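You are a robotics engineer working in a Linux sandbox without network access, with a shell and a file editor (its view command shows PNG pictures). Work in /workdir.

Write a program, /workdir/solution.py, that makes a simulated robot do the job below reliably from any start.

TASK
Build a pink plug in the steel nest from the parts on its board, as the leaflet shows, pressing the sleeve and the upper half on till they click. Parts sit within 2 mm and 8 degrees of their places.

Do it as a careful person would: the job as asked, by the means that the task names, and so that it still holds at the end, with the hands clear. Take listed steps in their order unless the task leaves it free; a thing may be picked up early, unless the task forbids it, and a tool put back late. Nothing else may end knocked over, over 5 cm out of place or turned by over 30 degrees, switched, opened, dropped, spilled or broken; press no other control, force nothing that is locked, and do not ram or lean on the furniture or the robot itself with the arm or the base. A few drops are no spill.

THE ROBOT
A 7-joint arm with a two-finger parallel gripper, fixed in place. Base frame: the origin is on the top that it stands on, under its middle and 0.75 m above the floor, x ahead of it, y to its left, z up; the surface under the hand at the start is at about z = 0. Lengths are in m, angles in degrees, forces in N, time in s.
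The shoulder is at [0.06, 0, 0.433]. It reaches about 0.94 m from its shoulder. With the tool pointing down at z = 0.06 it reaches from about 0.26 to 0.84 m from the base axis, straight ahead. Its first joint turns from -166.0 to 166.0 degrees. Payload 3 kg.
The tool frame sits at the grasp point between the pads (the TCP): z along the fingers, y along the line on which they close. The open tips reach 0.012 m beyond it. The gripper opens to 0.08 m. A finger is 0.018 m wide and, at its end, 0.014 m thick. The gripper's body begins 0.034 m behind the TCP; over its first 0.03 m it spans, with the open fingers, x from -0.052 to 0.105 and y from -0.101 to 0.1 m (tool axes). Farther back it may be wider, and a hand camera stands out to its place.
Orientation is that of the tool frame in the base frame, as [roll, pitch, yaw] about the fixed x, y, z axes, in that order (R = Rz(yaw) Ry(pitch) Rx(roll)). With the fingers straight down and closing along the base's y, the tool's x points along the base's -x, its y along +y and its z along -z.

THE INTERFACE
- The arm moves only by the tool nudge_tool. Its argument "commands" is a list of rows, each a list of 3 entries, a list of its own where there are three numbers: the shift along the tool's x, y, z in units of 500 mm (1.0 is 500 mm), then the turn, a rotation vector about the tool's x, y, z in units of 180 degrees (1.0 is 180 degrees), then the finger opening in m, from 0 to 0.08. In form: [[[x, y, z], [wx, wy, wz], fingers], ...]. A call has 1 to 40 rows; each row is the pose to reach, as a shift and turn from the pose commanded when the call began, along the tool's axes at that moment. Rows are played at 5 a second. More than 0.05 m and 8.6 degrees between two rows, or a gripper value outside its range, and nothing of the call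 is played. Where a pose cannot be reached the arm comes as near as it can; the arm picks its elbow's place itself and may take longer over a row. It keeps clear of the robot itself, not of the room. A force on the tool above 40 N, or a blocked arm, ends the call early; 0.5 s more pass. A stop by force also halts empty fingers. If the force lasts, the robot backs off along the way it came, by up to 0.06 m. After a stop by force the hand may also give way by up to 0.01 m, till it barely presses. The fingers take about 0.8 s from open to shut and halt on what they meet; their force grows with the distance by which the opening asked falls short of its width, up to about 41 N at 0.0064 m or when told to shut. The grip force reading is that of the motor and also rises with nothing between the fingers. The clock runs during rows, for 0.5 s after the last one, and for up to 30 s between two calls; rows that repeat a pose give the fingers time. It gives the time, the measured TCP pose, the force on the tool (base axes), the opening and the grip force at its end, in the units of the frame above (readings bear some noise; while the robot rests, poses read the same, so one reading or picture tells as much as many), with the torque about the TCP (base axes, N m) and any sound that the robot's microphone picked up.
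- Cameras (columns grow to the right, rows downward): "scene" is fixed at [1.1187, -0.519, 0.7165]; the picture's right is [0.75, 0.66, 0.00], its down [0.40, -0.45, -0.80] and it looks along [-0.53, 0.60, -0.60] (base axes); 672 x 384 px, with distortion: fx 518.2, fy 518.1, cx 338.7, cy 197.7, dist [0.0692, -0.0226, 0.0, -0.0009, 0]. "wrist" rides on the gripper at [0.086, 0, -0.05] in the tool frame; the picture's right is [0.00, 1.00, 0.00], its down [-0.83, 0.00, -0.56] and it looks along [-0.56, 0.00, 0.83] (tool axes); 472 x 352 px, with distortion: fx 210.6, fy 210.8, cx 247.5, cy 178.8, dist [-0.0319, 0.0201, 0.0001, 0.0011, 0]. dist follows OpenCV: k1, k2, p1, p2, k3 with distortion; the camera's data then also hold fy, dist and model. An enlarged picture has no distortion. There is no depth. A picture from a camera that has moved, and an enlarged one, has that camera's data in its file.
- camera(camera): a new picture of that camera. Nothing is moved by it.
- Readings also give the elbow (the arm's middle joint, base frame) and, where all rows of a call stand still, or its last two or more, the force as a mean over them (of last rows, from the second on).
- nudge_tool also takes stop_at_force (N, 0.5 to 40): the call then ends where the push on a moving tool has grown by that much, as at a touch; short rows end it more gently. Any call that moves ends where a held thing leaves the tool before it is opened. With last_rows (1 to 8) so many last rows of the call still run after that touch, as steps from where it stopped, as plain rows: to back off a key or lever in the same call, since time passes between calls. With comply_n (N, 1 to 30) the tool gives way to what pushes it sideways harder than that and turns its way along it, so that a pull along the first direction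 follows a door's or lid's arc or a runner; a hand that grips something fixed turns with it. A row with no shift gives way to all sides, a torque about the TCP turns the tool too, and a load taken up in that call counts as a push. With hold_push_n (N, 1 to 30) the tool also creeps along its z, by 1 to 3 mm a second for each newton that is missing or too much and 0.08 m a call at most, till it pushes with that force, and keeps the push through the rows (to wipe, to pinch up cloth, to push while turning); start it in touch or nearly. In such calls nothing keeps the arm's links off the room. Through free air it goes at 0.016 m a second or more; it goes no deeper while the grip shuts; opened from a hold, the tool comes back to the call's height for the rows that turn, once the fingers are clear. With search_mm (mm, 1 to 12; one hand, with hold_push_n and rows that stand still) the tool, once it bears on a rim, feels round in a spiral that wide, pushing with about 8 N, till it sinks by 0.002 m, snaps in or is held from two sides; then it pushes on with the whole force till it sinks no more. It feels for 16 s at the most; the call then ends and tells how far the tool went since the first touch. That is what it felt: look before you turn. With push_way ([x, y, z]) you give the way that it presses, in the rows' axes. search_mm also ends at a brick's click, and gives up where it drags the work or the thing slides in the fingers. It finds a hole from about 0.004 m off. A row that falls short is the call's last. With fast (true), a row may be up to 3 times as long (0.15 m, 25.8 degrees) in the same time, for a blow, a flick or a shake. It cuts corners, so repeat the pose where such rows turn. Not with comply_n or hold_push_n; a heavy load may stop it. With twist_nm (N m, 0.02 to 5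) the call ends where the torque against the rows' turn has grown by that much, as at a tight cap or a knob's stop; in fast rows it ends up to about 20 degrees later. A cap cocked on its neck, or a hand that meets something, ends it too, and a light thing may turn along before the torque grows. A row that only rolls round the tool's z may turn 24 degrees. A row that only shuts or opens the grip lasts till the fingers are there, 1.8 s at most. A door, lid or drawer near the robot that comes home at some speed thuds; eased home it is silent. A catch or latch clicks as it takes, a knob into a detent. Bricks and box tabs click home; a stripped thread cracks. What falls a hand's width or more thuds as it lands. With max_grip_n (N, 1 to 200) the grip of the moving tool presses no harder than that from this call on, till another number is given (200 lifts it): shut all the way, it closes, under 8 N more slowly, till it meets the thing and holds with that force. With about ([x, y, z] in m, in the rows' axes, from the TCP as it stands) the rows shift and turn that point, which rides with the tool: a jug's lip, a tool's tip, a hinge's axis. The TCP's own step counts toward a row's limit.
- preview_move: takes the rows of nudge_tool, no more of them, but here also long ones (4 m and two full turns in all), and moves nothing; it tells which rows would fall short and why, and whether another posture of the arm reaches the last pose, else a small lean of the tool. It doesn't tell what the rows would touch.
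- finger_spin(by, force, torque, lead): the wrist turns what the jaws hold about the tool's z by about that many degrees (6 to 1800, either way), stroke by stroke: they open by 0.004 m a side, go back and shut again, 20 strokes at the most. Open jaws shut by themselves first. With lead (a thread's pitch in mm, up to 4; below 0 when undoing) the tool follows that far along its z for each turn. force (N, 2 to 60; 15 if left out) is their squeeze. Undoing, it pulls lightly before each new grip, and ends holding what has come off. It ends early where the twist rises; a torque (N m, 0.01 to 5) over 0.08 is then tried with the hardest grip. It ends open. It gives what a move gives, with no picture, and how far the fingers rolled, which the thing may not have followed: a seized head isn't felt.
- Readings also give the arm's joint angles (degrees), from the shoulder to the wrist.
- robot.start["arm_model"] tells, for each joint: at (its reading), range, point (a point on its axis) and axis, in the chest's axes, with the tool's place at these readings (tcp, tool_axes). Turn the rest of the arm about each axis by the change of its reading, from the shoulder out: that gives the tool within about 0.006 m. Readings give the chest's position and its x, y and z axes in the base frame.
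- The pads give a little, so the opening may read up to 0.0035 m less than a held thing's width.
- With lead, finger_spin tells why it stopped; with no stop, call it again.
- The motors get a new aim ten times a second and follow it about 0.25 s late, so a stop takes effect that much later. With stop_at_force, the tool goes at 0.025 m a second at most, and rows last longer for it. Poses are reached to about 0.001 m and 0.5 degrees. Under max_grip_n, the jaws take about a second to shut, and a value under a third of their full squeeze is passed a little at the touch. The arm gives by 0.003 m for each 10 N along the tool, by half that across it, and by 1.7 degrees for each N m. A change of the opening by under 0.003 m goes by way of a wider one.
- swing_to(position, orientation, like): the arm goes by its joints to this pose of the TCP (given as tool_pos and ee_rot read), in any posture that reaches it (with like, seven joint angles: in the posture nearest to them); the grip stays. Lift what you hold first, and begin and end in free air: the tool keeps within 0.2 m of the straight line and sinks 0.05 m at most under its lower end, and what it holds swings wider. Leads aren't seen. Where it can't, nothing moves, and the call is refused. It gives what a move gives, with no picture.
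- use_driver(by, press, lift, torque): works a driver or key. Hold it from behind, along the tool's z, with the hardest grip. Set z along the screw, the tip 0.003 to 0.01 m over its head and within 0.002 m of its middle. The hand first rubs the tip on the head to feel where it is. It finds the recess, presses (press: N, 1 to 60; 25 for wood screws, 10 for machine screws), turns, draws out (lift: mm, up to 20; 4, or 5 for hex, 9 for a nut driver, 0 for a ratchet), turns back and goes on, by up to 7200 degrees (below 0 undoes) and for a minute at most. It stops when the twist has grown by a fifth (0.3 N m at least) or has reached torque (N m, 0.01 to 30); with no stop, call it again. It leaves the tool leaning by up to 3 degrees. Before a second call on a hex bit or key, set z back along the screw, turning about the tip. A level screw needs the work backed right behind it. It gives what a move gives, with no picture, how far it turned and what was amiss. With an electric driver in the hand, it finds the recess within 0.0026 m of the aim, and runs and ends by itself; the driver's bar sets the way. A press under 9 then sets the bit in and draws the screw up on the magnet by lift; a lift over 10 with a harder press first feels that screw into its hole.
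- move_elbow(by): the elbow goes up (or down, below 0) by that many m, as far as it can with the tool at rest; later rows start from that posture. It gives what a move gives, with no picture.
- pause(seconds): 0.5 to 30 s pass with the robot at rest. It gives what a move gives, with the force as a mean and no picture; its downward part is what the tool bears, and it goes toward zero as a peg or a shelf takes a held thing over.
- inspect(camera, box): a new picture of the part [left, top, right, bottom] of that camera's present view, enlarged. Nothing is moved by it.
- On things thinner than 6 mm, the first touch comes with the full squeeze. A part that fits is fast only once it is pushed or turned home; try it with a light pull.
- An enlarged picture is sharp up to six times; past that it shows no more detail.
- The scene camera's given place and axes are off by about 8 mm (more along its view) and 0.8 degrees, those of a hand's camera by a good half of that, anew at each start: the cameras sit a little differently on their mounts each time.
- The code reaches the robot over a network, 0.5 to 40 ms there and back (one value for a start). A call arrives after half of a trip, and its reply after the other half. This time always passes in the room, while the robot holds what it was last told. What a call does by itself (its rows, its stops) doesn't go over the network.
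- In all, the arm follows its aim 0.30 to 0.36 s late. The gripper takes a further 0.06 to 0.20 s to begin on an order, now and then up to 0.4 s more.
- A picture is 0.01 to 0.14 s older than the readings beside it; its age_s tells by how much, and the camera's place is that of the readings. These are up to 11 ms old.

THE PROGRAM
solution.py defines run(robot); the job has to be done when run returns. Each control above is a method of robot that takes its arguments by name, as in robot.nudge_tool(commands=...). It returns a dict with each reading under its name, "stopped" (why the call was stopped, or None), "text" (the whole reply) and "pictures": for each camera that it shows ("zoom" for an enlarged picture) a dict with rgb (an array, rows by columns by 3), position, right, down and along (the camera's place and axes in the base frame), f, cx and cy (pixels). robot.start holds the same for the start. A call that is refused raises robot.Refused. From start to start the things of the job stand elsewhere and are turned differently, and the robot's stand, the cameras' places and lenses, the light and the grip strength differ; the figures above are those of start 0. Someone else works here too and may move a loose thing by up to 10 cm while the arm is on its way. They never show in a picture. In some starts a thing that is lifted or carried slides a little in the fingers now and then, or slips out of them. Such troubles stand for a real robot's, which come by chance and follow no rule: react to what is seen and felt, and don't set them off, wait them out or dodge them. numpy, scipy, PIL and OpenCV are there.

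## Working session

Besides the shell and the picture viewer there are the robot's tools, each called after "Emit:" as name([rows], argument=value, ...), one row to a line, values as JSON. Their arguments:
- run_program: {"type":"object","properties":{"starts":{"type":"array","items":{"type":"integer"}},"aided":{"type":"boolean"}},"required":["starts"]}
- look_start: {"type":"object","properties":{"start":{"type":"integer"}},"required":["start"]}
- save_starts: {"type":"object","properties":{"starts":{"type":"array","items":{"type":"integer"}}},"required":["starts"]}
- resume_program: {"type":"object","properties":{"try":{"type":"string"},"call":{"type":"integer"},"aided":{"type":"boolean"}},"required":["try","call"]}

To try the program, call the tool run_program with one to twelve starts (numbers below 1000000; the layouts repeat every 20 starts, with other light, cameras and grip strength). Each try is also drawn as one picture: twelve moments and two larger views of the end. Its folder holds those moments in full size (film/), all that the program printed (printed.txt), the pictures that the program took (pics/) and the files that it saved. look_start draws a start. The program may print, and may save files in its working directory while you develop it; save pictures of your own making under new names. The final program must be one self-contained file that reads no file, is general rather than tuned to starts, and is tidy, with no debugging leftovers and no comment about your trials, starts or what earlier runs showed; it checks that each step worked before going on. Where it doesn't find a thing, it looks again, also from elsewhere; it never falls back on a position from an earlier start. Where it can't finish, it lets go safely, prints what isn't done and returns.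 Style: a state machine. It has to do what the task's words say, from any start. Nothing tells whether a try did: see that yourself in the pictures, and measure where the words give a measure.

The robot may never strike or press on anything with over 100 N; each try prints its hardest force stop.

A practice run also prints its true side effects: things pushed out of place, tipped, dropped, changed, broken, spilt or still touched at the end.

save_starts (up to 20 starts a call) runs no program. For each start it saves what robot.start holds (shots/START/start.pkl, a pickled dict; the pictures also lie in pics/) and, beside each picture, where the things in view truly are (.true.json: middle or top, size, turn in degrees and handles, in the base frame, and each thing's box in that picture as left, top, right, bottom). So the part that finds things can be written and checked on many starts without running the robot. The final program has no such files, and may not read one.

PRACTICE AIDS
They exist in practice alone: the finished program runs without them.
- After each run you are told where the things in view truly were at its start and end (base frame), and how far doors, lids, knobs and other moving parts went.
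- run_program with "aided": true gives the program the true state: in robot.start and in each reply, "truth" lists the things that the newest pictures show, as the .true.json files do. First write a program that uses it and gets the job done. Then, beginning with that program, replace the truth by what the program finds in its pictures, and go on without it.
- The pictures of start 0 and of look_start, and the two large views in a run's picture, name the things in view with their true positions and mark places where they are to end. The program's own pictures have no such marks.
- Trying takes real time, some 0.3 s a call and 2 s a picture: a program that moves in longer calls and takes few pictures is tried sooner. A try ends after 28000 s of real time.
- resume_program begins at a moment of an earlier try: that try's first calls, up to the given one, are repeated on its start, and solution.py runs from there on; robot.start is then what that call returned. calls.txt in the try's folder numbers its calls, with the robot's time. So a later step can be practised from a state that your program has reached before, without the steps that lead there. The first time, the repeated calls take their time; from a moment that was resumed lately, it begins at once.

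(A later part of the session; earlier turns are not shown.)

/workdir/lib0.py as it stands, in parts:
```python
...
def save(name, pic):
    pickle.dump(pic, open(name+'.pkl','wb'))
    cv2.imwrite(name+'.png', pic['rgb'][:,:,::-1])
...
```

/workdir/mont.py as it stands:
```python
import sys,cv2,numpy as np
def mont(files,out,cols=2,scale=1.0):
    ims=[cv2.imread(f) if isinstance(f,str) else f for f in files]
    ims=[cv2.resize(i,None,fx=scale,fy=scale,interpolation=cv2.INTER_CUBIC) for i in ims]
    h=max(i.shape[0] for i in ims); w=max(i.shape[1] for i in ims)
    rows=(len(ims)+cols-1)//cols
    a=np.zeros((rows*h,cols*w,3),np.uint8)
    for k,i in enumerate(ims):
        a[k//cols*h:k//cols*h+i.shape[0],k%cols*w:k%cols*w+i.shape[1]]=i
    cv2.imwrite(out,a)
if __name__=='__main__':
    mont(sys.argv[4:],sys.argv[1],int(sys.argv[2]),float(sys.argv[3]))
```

View /workdir/v.png

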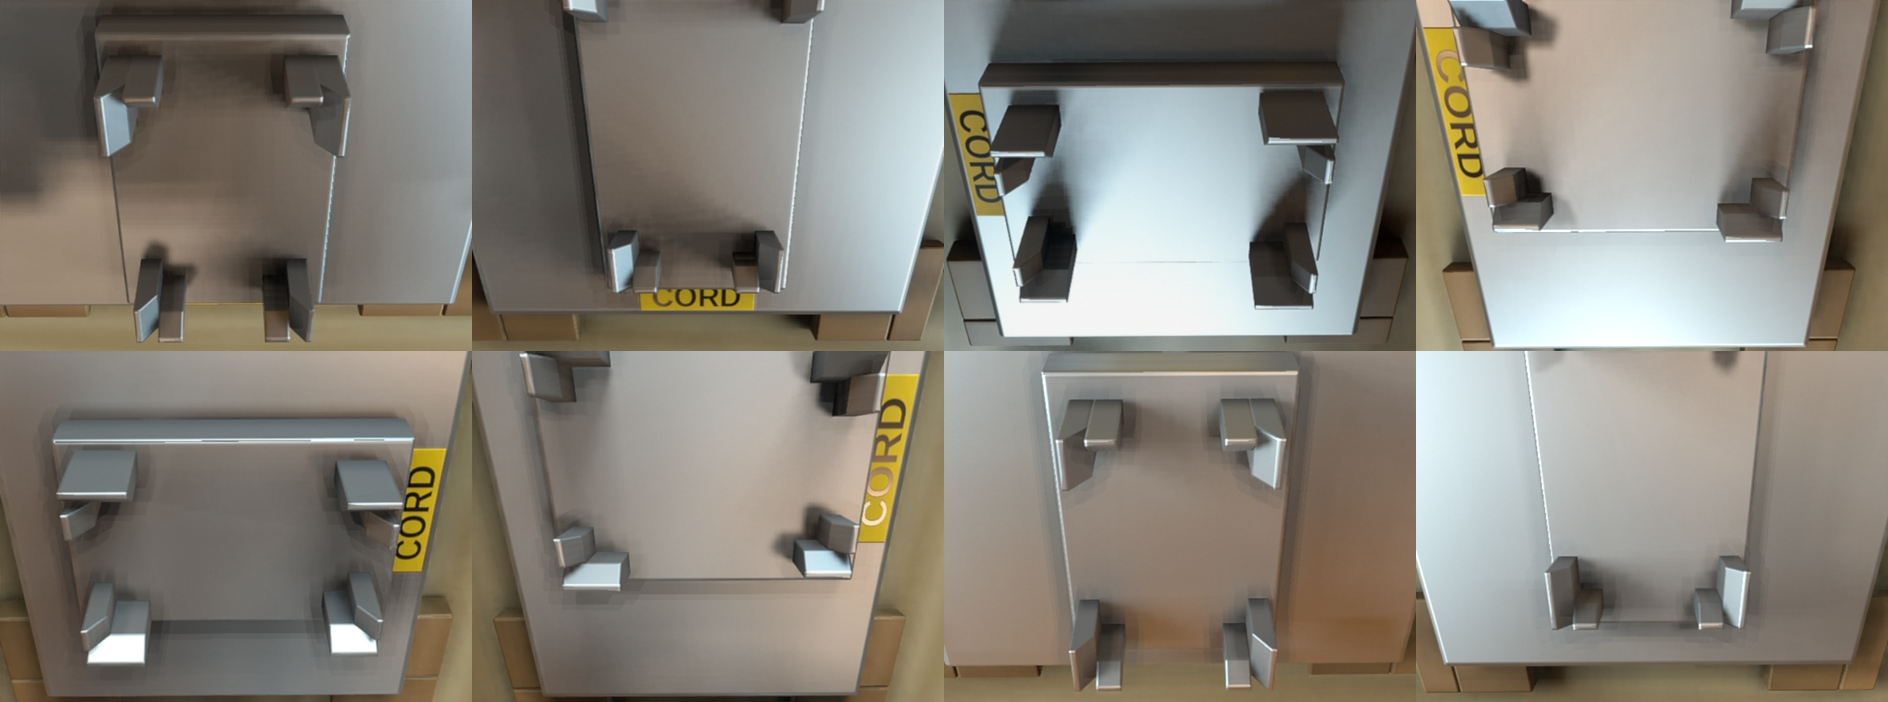

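View /workdir/v2.png

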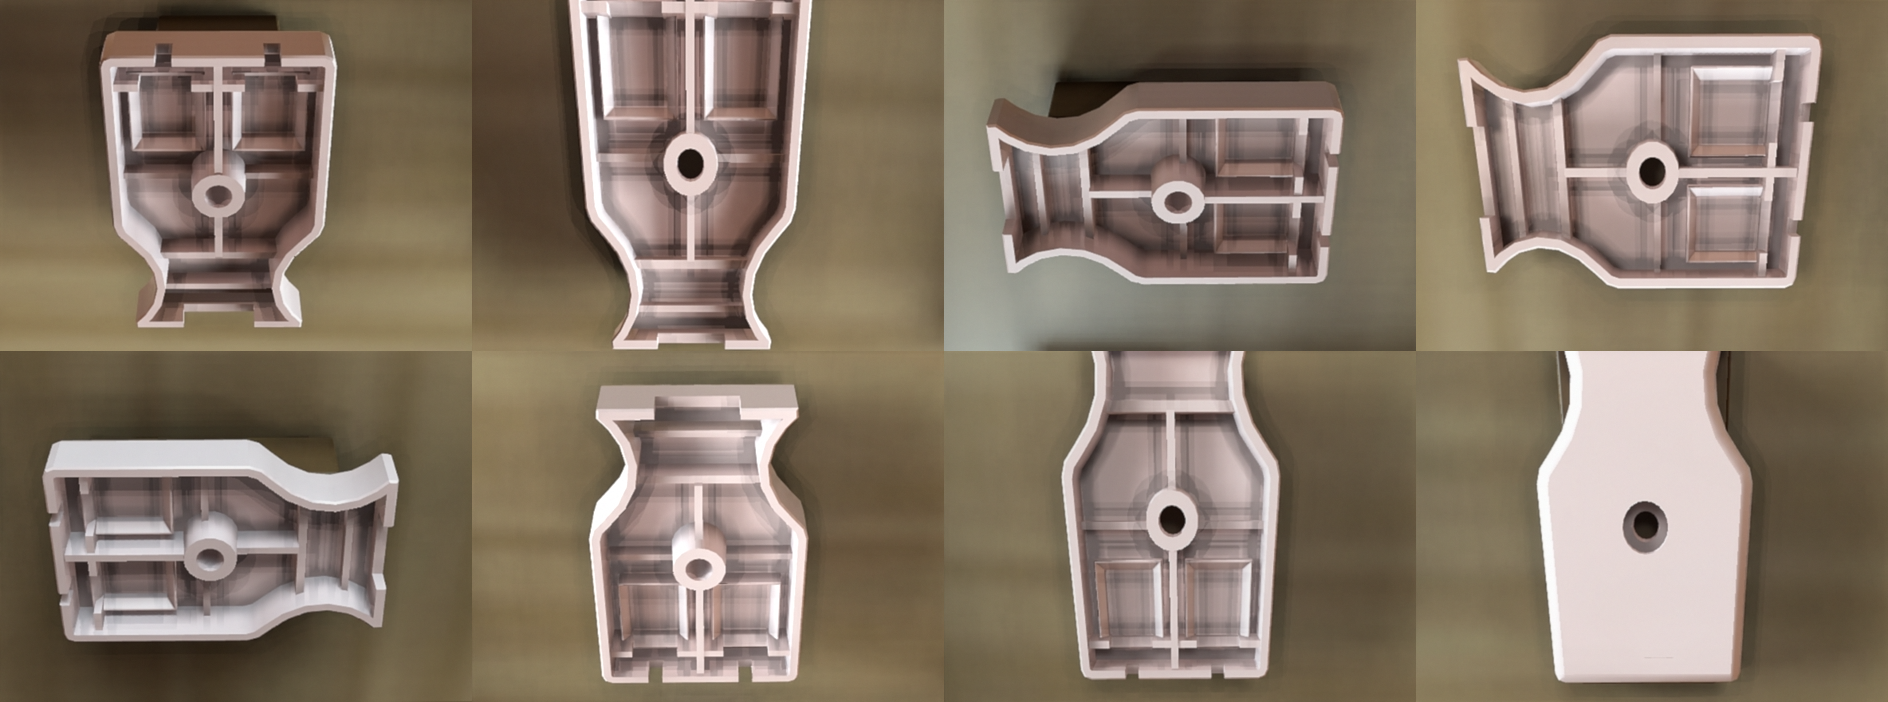

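View /workdir/v3.png

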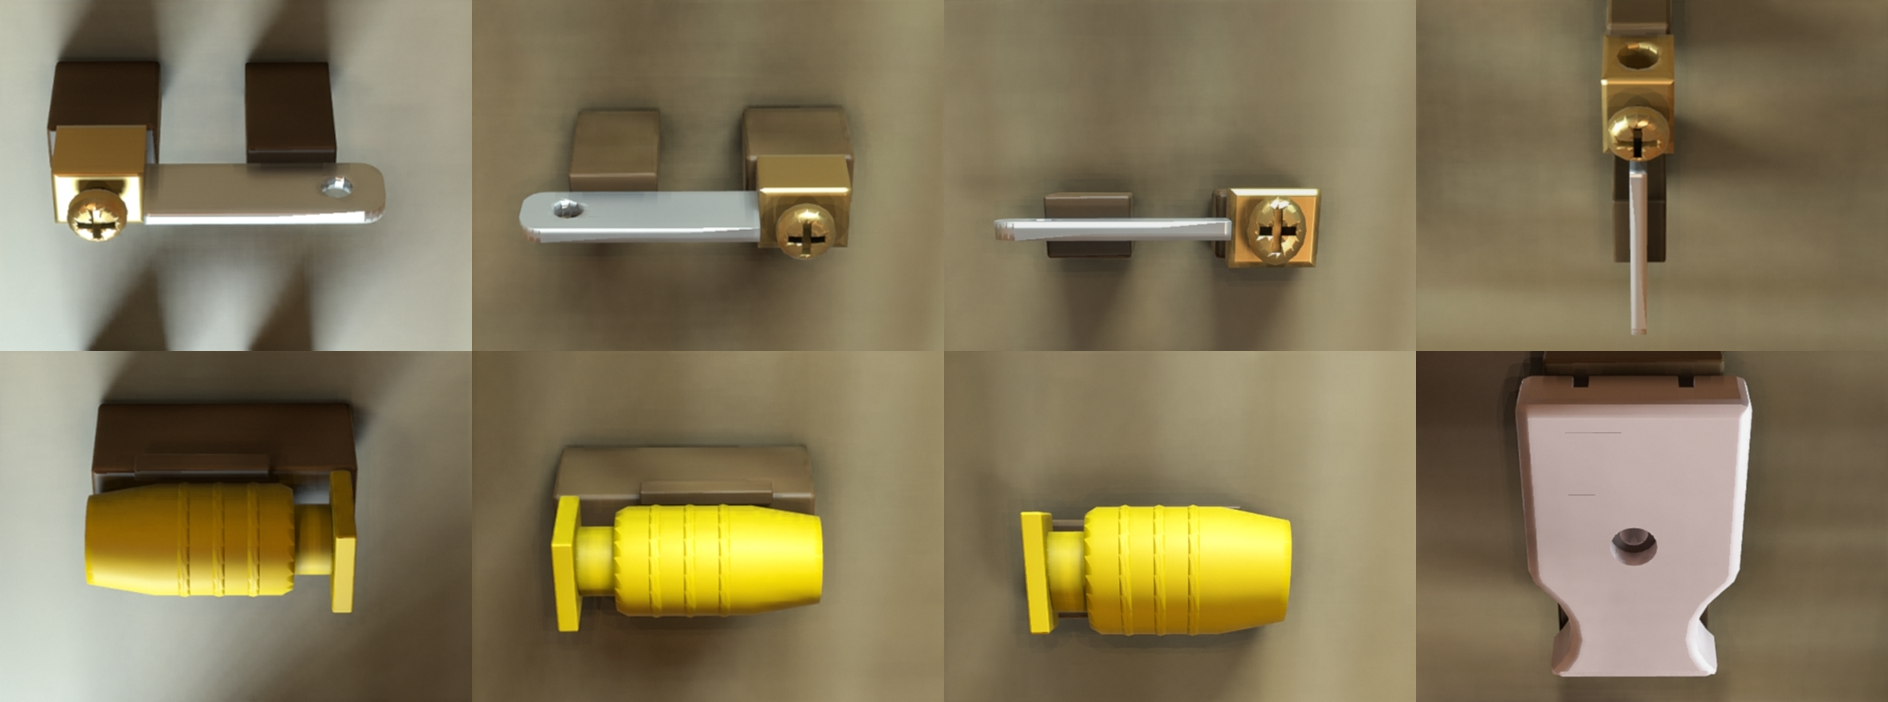

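View /workdir/v4.png

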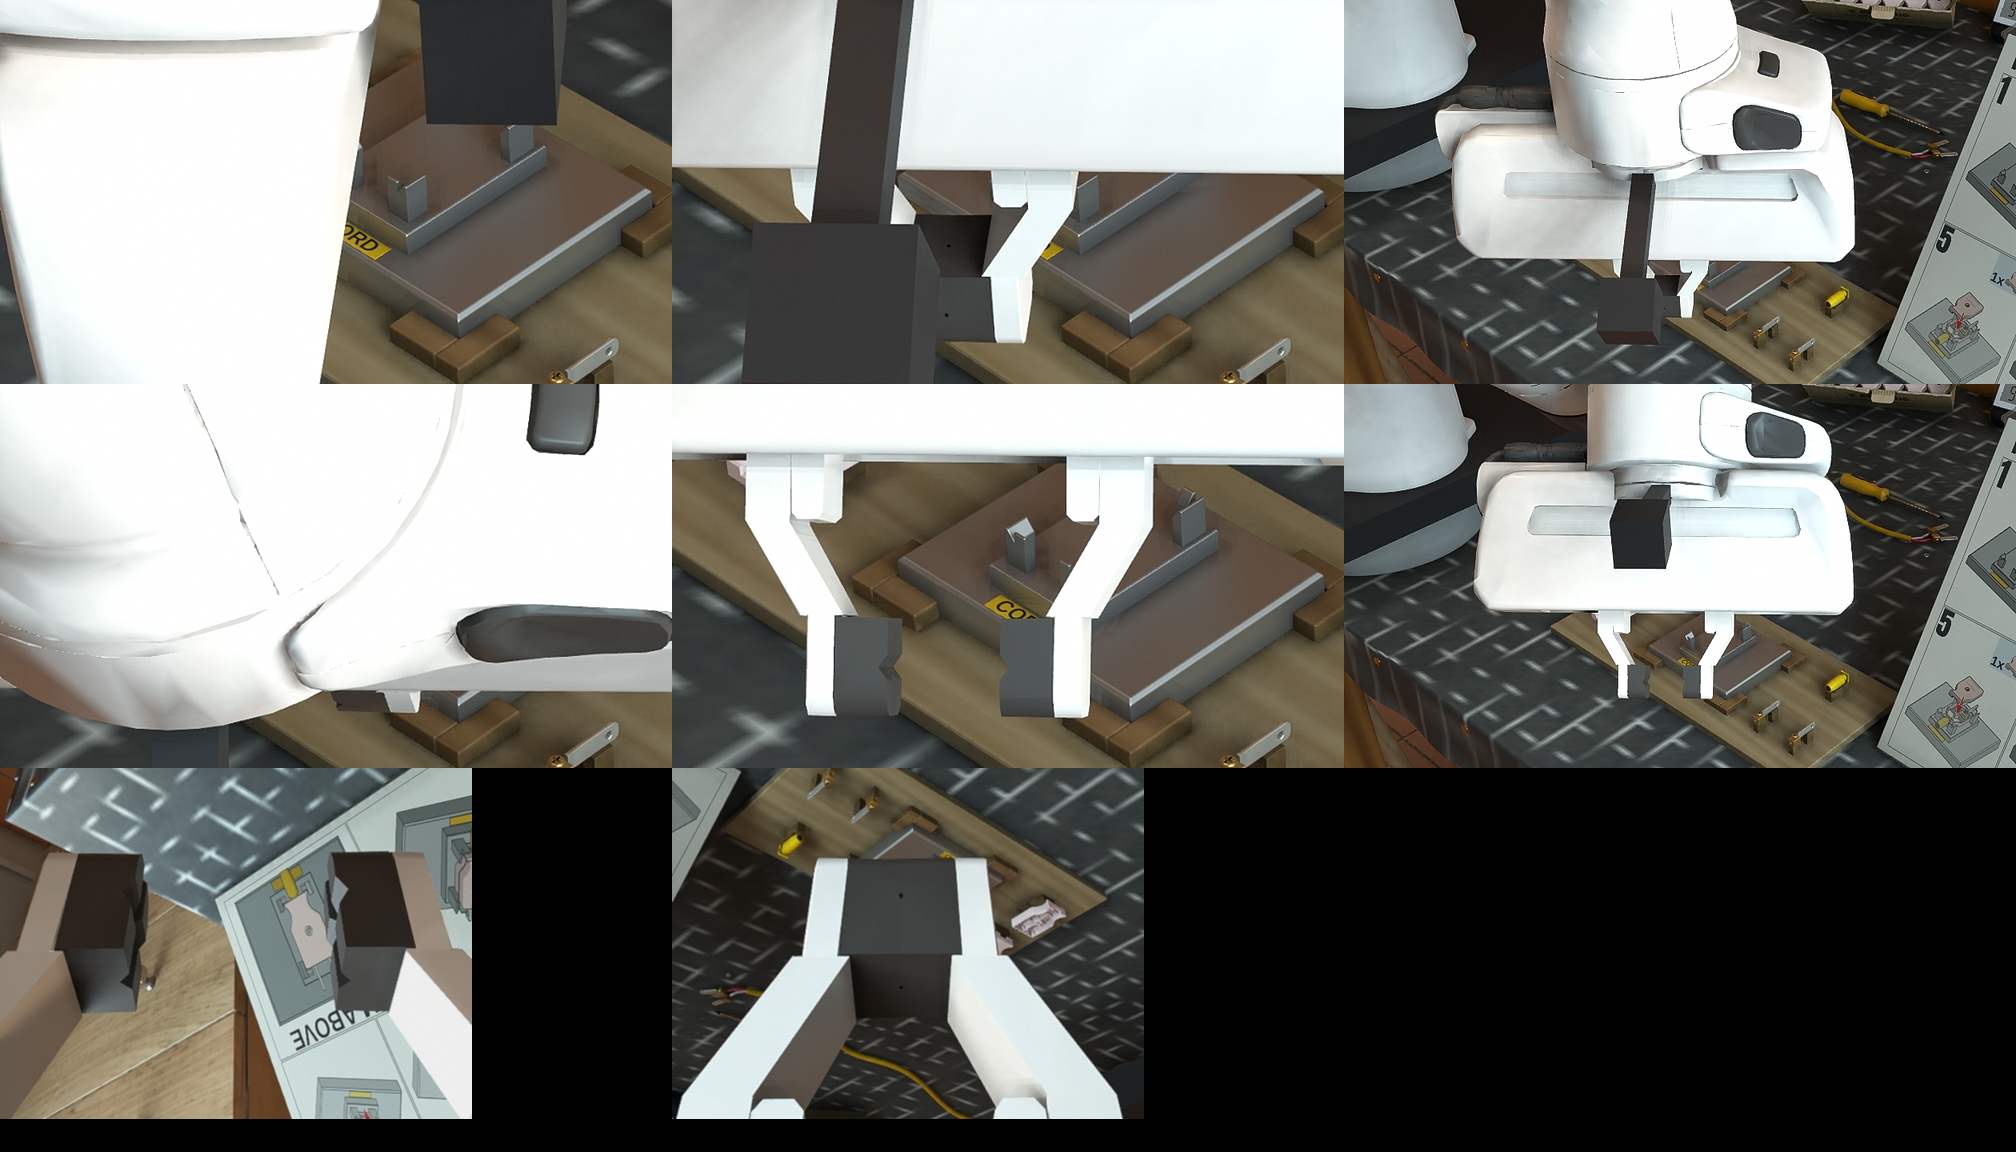

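```bash
cd /workdir; cat > cal0.py <<'EOF'
import pickle,numpy as np,cv2
from scipy.optimize import least_squares
from scipy.spatial.transform import Rotation as Rot
D='runs/003_start0/'
def L(n): return pickle.load(open(D+n+'.pkl','rb'))
def cam(p,d):
    R=np.array([p['right'],p['down'],p['along']]).T
    return p['position']+R@d[:3], R@Rot.from_rotvec(d[3:6]).as_matrix()
def pr(p,d,P):
    c,R=cam(p,d); q=(np.atleast_2d(P)-c)@R
    return np.c_[p['cx']+p['f']*q[:,0]/q[:,2],p['cy']+p['f']*q[:,1]/q[:,2]]
obs=[('low_-90_obl',0,218,194),('low_-90_top',0,218,163),('low_0_obl',0,234,201),('low_0_top',0,236,172),('low_180_obl',0,210,206),('low_90_obl',0,227,217),('low_90_top',0,228,169),
 ('low_-90_obl',1,302,326),('low_-90_top',1,299,348),('low_0_obl',1,43,127),('low_0_top',1,42,61),('low_180_obl',1,383,275),('low_90_obl',1,123,59),
 ('low_-90_obl',2,138,326),('low_-90_top',2,142,348),('low_0_obl',2,64,272),('low_0_top',2,72,271),('low_180_obl',2,398,132),('low_90_obl',2,327,61)]
if __name__=='__main__':
    P={n:L(n) for n,*_ in obs}
    def f(x):
        r=[pr(P[n],x[:6],x[6+3*k:9+3*k])[0]-(u,v) for n,k,u,v in obs]
        return np.r_[np.ravel(r),(x[8]-0.027)*1e5]
    x0=np.r_[np.zeros(6),0.345,0.044,0.027,0.333,0.022,0.025,0.357,0.022,0.025]
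    s=least_squares(f,x0,x_scale=1e-3,loss='soft_l1')
    print(np.round(s.x*1000,2)); print(np.round(s.fun,1))
    np.save('d003.npy',s.x[:6])
    for n,p in P.items(): print(n,p['f'],p['cx'],p['cy'],p['box'])
EOF
python3 cal0.py
```

```text
[  4.79  -4.8   -2.89 -17.64 -26.51 -21.4  344.44  45.67  27.   334.21
  22.67  27.61 351.51  23.2   27.6 ]
[-8.000e-01  1.100e+00  4.000e-01  0.000e+00  7.000e-01 -1.000e-01
  1.800e+00  9.000e-01 -3.000e-01  4.000e-01  1.200e+00 -2.800e+00
 -6.000e-01 -4.000e-01 -1.571e+02 -1.000e-01 -1.504e+02  4.000e-01
  7.000e-01  5.500e+00  1.000e-01  1.020e+01  1.000e-01 -1.200e+00
  1.936e+02 -4.000e-01  1.296e+02  7.000e-01  1.254e+02 -1.400e+00
 -0.000e+00 -2.880e+01 -2.900e+00 -3.580e+01 -5.800e+00  3.510e+01
 -1.622e+02 -5.000e-01  0.000e+00]
low_-90_obl 921.0 225.1 165.7 [np.float64(196.68539253296194), np.float64(141.46101883442475), np.float64(303.1807578838711), np.float64(220.88129129950954)]
low_-90_top 633.3 227.6 560.9 [np.float64(172.55546215064908), 0, np.float64(327.9874961306881), np.float64(98.48185989476018)]
low_0_obl 921.0 240.5 170.1 [np.float64(192.7633767920277), np.float64(139.81547861256152), np.float64(300.06731419728703), np.float64(219.83875396563624)]
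low_0_top 633.0 236.7 560.6 [np.float64(170.30339173433316), 0, np.float64(325.4396537961794), np.float64(98.27667960042749)]
low_180_obl 932.8 231.8 172.3 [np.float64(195.66254473395108), np.float64(139.65004952936198), np.float64(301.41844227599927), np.float64(218.5188544759742)]
low_90_obl 909.5 238.4 176.7 [np.float64(193.29633348082046), np.float64(137.8857620202552), np.float64(301.39995510091836), np.float64(218.50541204202315)]
low_90_top 620.9 250.2 549.9 [np.float64(163.501693061767), 0, np.float64(321.74370321185324), np.float64(92.07129999217594)]
```

```bash
cd /workdir; sed -i "s/('low_-90_obl',1,302,326),('low_-90_top',1,299,348)/('low_-90_obl',2,302,326),('low_-90_top',2,299,348)/; s/('low_90_obl',1,123,59)/('low_90_obl',2,123,59)/; s/('low_-90_obl',2,138,326),('low_-90_top',2,142,348)/('low_-90_obl',1,138,326),('low_-90_top',1,142,348)/; s/('low_90_obl',2,327,61)/('low_90_obl',1,327,61)/" cal0.py; python3 cal0.py | head -8
cat > ortho.py <<'EOF'
from cal0 import *
from mont import mont
def ortho(p,d,c,z,hx,hy,s=20,grid=True):
    """plan view at height z; c centre (x,y); x right, y up; s px/mm"""
    xs=(np.arange(2*hx*s)+0.5)/s-hx; ys=hy-(np.arange(2*hy*s)+0.5)/s
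    X,Y=np.meshgrid(xs,ys)
    P=np.c_[c[0]+X.ravel()/1e3,c[1]+Y.ravel()/1e3,np.full(X.size,z)]
    uv=pr(p,d,P).reshape(*X.shape,2).astype(np.float32)
    im=cv2.remap(p['rgb'][:,:,::-1].copy(),uv[...,0],uv[...,1],cv2.INTER_CUBIC)
    if grid: im=gridit(im,hx,hy,s)
    return im
def gridit(im,hx,hy,s):
    o=im.copy()
    for x in range(-hx,hx+1):
        if x%2==0:
            cv2.line(o,(int((x+hx)*s),0),(int((x+hx)*s),im.shape[0]),(255,128,0) if x%10 else (0,0,255),1)
    for y in range(-hy,hy+1):
        if y%2==0:
            cv2.line(o,(0,int((hy-y)*s)),(im.shape[1],int((hy-y)*s)),(255,128,0) if y%10 else (0,0,255),1)
    im=cv2.addWeighted(im,0.75,o,0.25,0)
    for x in range(-hx,hx+1):
        if x%4==0: cv2.putText(im,str(x),(int((x+hx)*s)-8,12),0,0.4,(0,255,255),1)
    for y in range(-hy,hy+1):
        if y%4==0: cv2.putText(im,str(y),(0,int((hy-y)*s)+4),0,0.4,(0,255,255),1)
    return im
EOF
python3 -c "
from ortho import *
d=np.load('d003.npy')
mont([ortho(L(n),d,(0.345,0.044),0.025,16,24) for n in ('low_0_top','low_-90_obl','low_90_obl')],'v.png',3)
"
```

```text
[  2.62  -4.67  -2.95 -17.05  -7.54  -7.68 344.45  45.66  27.   333.23
  22.81  27.49 356.19  22.92  27.46]
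[-0.6  1.   0.4  0.   0.9 -0.2  1.7  0.9 -0.4  0.4  1.4 -2.9 -0.8 -0.5
 -1.   0.8  0.5  0.   0.4  0.5 -1.1 -0.5 -2.   1.2  1.  -0.7  0.2 -0.2
 -0.2 -0.4  1.7 -0.  -0.2  2.6 -0.3 -0.1 -1.8 -3.   0. ]
low_-90_obl 921.0 225.1 165.7 [np.float64(196.68539253296194), np.float64(141.46101883442475), np.float64(303.1807578838711), np.float64(220.88129129950954)]
low_-90_top 633.3 227.6 560.9 [np.float64(172.55546215064908), 0, np.float64(327.9874961306881), np.float64(98.48185989476018)]
low_0_obl 921.0 240.5 170.1 [np.float64(192.7633767920277), np.float64(139.81547861256152), np.float64(300.06731419728703), np.float64(219.83875396563624)]
```

View /workdir/v.png

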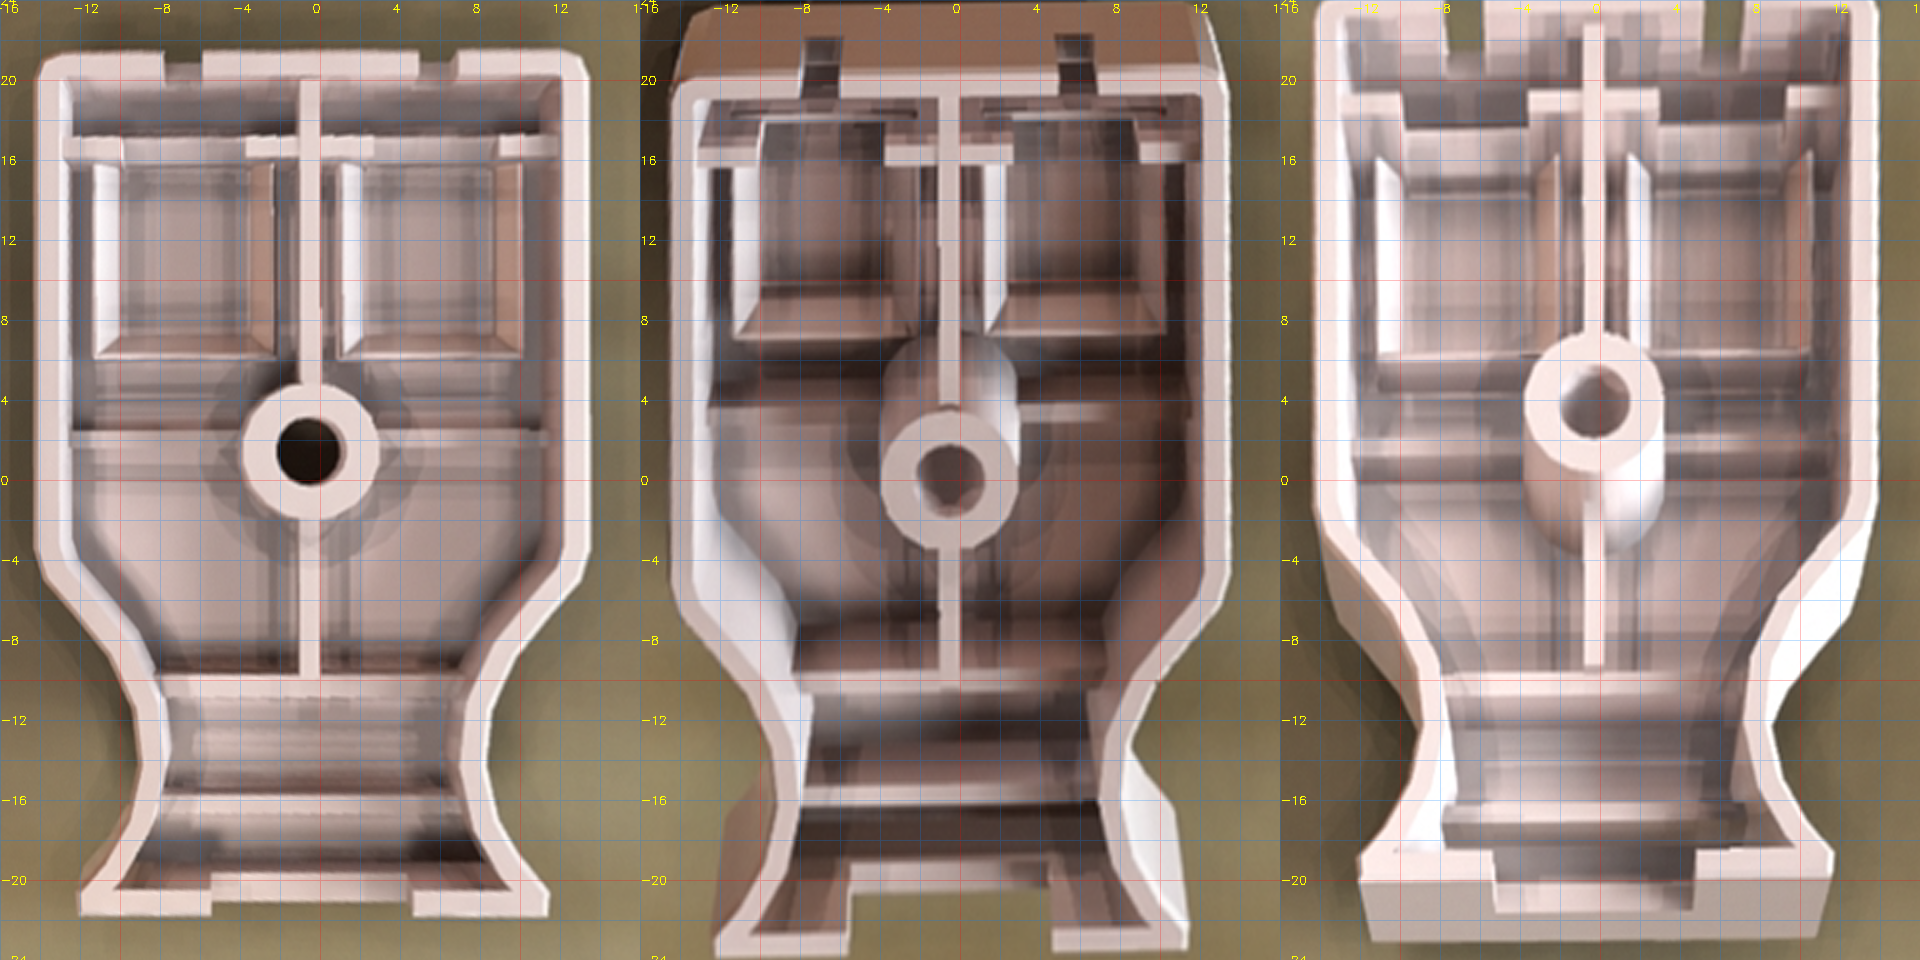

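```bash
cd /workdir; python3 -c "
from cal0 import *
import glob,os
for f in sorted(glob.glob(D+'*.pkl')):
    n=os.path.basename(f)[:-4]; p=L(n)
    if n.startswith('f_') and not n.startswith('f_w'): continue
    R=Rot.from_euler('xyz',p['ee_rot'],degrees=True).as_matrix()
    C=np.array([p['right'],p['down'],p['along']]).T
    print(n.ljust(14),np.round(R.T@(p['position']-p['tool_pos'])*1e3,2),np.round(Rot.from_matrix(R.T@C).as_euler('xyz',degrees=True),2),p['age_s'])
"
python3 -c "
import pickle,numpy as np
from scipy.spatial.transform import Rotation as Rot
for i in range(20):
    s=pickle.load(open(f'shots/{i}/start.pkl','rb')); p=s['pictures']['wrist']
    R=Rot.from_euler('xyz',s['ee_rot'],degrees=True).as_matrix()
    C=np.array([p['right'],p['down'],p['along']]).T
    print(i,np.round(R.T@(p['position']-s['tool_pos'])*1e3,2),np.round(Rot.from_matrix(R.T@C).as_euler('xyz',degrees=True),2),p['age_s'],p['f'],p['fy'],p['cx'],p['cy'],p['dist'], s['finger_gap'])
"
```

```text
f_w            [ 86.2    0.94 -50.7 ] [-3.426e+01  6.000e-02  8.998e+01] 0.029
f_w0           [ 8.576e+01  3.000e-02 -5.050e+01] [-3.429e+01 -5.000e-02  8.993e+01] 0.027
low_-90_obl    [ 86.7   -0.59 -50.4 ] [-3.416e+01 -2.000e-02  8.995e+01] 0.051
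low_-90_top    [ 86.9   -0.56 -50.7 ] [-34.2    0.    89.92] 0.034
low_0_obl      [ 86.7   0.5 -50.5] [-3.416e+01  1.000e-02  8.999e+01] 0.038
low_0_top      [ 86.9   0.5 -50.3] [-34.15   0.    90.01] 0.045
low_180_obl    [ 85.8   -0.56 -50.4 ] [-3.428e+01 -2.000e-02  9.001e+01] 0.044
low_90_obl     [ 85.4    0.19 -50.7 ] [-3.424e+01  7.000e-02  8.997e+01] 0.023
low_90_top     [ 85.7    0.59 -50.8 ] [-3.424e+01  7.000e-02  8.997e+01] 0.051
nest_-90_obl   [ 86.6   -0.49 -50.4 ] [-3.417e+01 -1.000e-02  8.995e+01] 0.053
nest_-90_top   [ 86.6   -0.37 -50.5 ] [-34.2   -0.09  89.91] 0.045
nest_0_obl     [ 86.8   0.7 -50.6] [-3.415e+01  1.000e-02  9.000e+01] 0.049
nest_0_top     [ 86.8   0.6 -50.7] [-3.415e+01  1.000e-02  8.999e+01] 0.023
nest_180_obl   [ 85.6   -0.41 -50.5 ] [-3.428e+01 -3.000e-02  8.992e+01] 0.045
nest_180_top   [ 85.9   -0.51 -50.7 ] [-3.430e+01 -2.000e-02  8.991e+01] 0.038
nest_90_obl    [ 85.7    0.29 -50.6 ] [-3.423e+01  8.000e-02  8.998e+01] 0.048
nest_90_top    [ 85.8    0.29 -50.9 ] [-3.424e+01  6.000e-02  8.998e+01] 0.053
pin_0_obl      [ 86.8    0.44 -50.8 ] [-3.420e+01  3.000e-02  8.996e+01] 0.046
pin_180_obl    [ 86.    -0.51 -50.9 ] [-3.428e+01 -2.000e-02  8.991e+01] 0.033
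pin_180_top    [ 85.7   -0.71 -50.5 ] [-3.429e+01 -3.000e-02  8.991e+01] 0.051
pin_90_obl     [ 85.32   0.36 -50.4 ] [-34.3    0.09  89.96] 0.054
slv_0_obl      [ 86.7    1.04 -50.4 ] [-3.419e+01  3.000e-02  8.997e+01] 0.043
slv_180_obl    [ 85.6   -0.91 -50.7 ] [-3.429e+01 -3.000e-02  8.992e+01] 0.031
slv_180_top    [ 85.6   -0.71 -50.5 ] [-3.429e+01 -3.000e-02  8.991e+01] 0.026
up_-90_obl     [ 87.    -0.29 -50.6 ] [-34.17   0.    89.94] 0.049
up_-90_top     [ 8.68e+01 -7.00e-02 -5.05e+01] [-34.19  -0.1   89.92] 0.044
up_0_obl       [ 86.5   0.9 -50.8] [-3.416e+01  1.000e-02  9.000e+01] 0.045
up_0_top       [ 86.7   0.8 -50.8] [-3.416e+01  1.000e-02  8.999e+01] 0.052
up_180_obl     [ 85.6   -0.41 -50.6 ] [-3.429e+01 -3.000e-02  8.992e+01] 0.051
up_90_obl      [ 85.5    0.49 -50.6 ] [-3.424e+01  7.000e-02  8.997e+01] 0.054
up_90_top      [ 85.6    0.59 -50.6 ] [-3.425e+01  7.000e-02  8.999e+01] 0.048
0 [ 86.9   0.4 -50.6] [-3.414e+01  7.000e-02  8.996e+01] 0.022 210.6 210.8 247.5 178.8 [-0.0319  0.0201  0.0001  0.0011  0.    ] 0.0799
1 [ 8.68e+01  1.00e-02 -5.04e+01] [-34.23   0.    90.02] 0.043 210.6 210.8 247.5 178.8 [-0.0319  0.0201  0.0001  0.0011  0.    ] 0.0802
2 [ 85.8  -0.7 -50.6] [-34.29  -0.1   90.02] 0.102 210.6 210.8 247.5 178.8 [-0.0319  0.0201  0.0001  0.0011  0.    ] 0.0799
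3 [ 85.3   0.5 -50.7] [-34.2   -0.    89.94] 0.116 210.6 210.8 247.5 178.8 [-0.0319  0.0201  0.0001  0.0011  0.    ] 0.08
4 [ 85.2  -0.2 -50.6] [-3.414e+01  8.000e-02  8.989e+01] 0.081 210.6 210.8 247.5 178.8 [-0.0319  0.0201  0.0001  0.0011  0.    ] 0.0799
5 [ 87.1  -0.2 -50.5] [-34.27   0.1   90.04] 0.038 210.6 210.8 247.5 178.8 [-0.0319  0.0201  0.0001  0.0011  0.    ] 0.0798
6 [ 86.1  -0.6 -50.7] [-3.420e+01 -3.000e-02  8.992e+01] 0.045 210.6 210.8 247.5 178.8 [-0.0319  0.0201  0.0001  0.0011  0.    ] 0.0798
7 [ 85.1   0.7 -51.1] [-3.423e+01 -1.000e-02  8.996e+01] 0.027 210.6 210.8 247.5 178.8 [-0.0319  0.0201  0.0001  0.0011  0.    ] 0.0802
8 [ 86.7   0.3 -50.7] [-3.433e+01  2.000e-02  8.999e+01] 0.046 210.6 210.8 247.5 178.8 [-0.0319  0.0201  0.0001  0.0011  0.    ] 0.0798
9 [ 86.3   0.9 -50.5] [-3.427e+01  4.000e-02  9.000e+01] 0.047 210.6 210.8 247.5 178.8 [-0.0319  0.0201  0.0001  0.0011  0.    ] 0.08
10 [ 86.5    0.35 -50.8 ] [-34.33  -0.13  90.16] 0.048 210.6 210.8 247.5 178.8 [-0.0319  0.0201  0.0001  0.0011  0.    ] 0.0801
11 [ 86.7  -1.  -50.6] [-3.429e+01 -1.000e-02  9.003e+01] 0.108 210.6 210.8 247.5 178.8 [-0.0319  0.0201  0.0001  0.0011  0.    ] 0.08
12 [ 87.2  -0.1 -50.6] [-3.414e+01 -1.000e-02  9.007e+01] 0.1 210.6 210.8 247.5 178.8 [-0.0319  0.0201  0.0001  0.0011  0.    ] 0.0798
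13 [ 85.7  -0.8 -50.9] [-3.422e+01 -6.000e-02  8.991e+01] 0.101 210.6 210.8 247.5 178.8 [-0.0319  0.0201  0.0001  0.0011  0.    ] 0.0798
14 [ 85.    0.4 -50.7] [-3.410e+01 -6.000e-02  9.002e+01] 0.025 210.6 210.8 247.5 178.8 [-0.0319  0.0201  0.0001  0.0011  0.    ] 0.0801
15 [ 87.1   0.2 -50.6] [-34.16   0.    90.1 ] 0.047 210.6 210.8 247.5 178.8 [-0.0319  0.0201  0.0001  0.0011  0.    ] 0.08
16 [ 86.1  -1.  -50.5] [-3.418e+01 -2.000e-02  8.999e+01] 0.02 210.6 210.8 247.5 178.8 [-0.0319  0.0201  0.0001  0.0011  0.    ] 0.0799
17 [ 85.2   0.3 -50.9] [-34.18  -0.1   90.09] 0.039 210.6 210.8 247.5 178.8 [-0.0319  0.0201  0.0001  0.0011  0.    ] 0.0801
18 [ 85.4   0.1 -50.7] [-3.410e+01 -6.000e-02  9.004e+01] 0.041 210.6 210.8 247.5 178.8 [-0.0319  0.0201  0.0001  0.0011  0.    ] 0.08
19 [ 85.5   0.8 -50.6] [-3.415e+01  6.000e-02  8.992e+01] 0.03 210.6 210.8 247.5 178.8 [-0.0319  0.0201  0.0001  0.0011  0.    ] 0.0801
```

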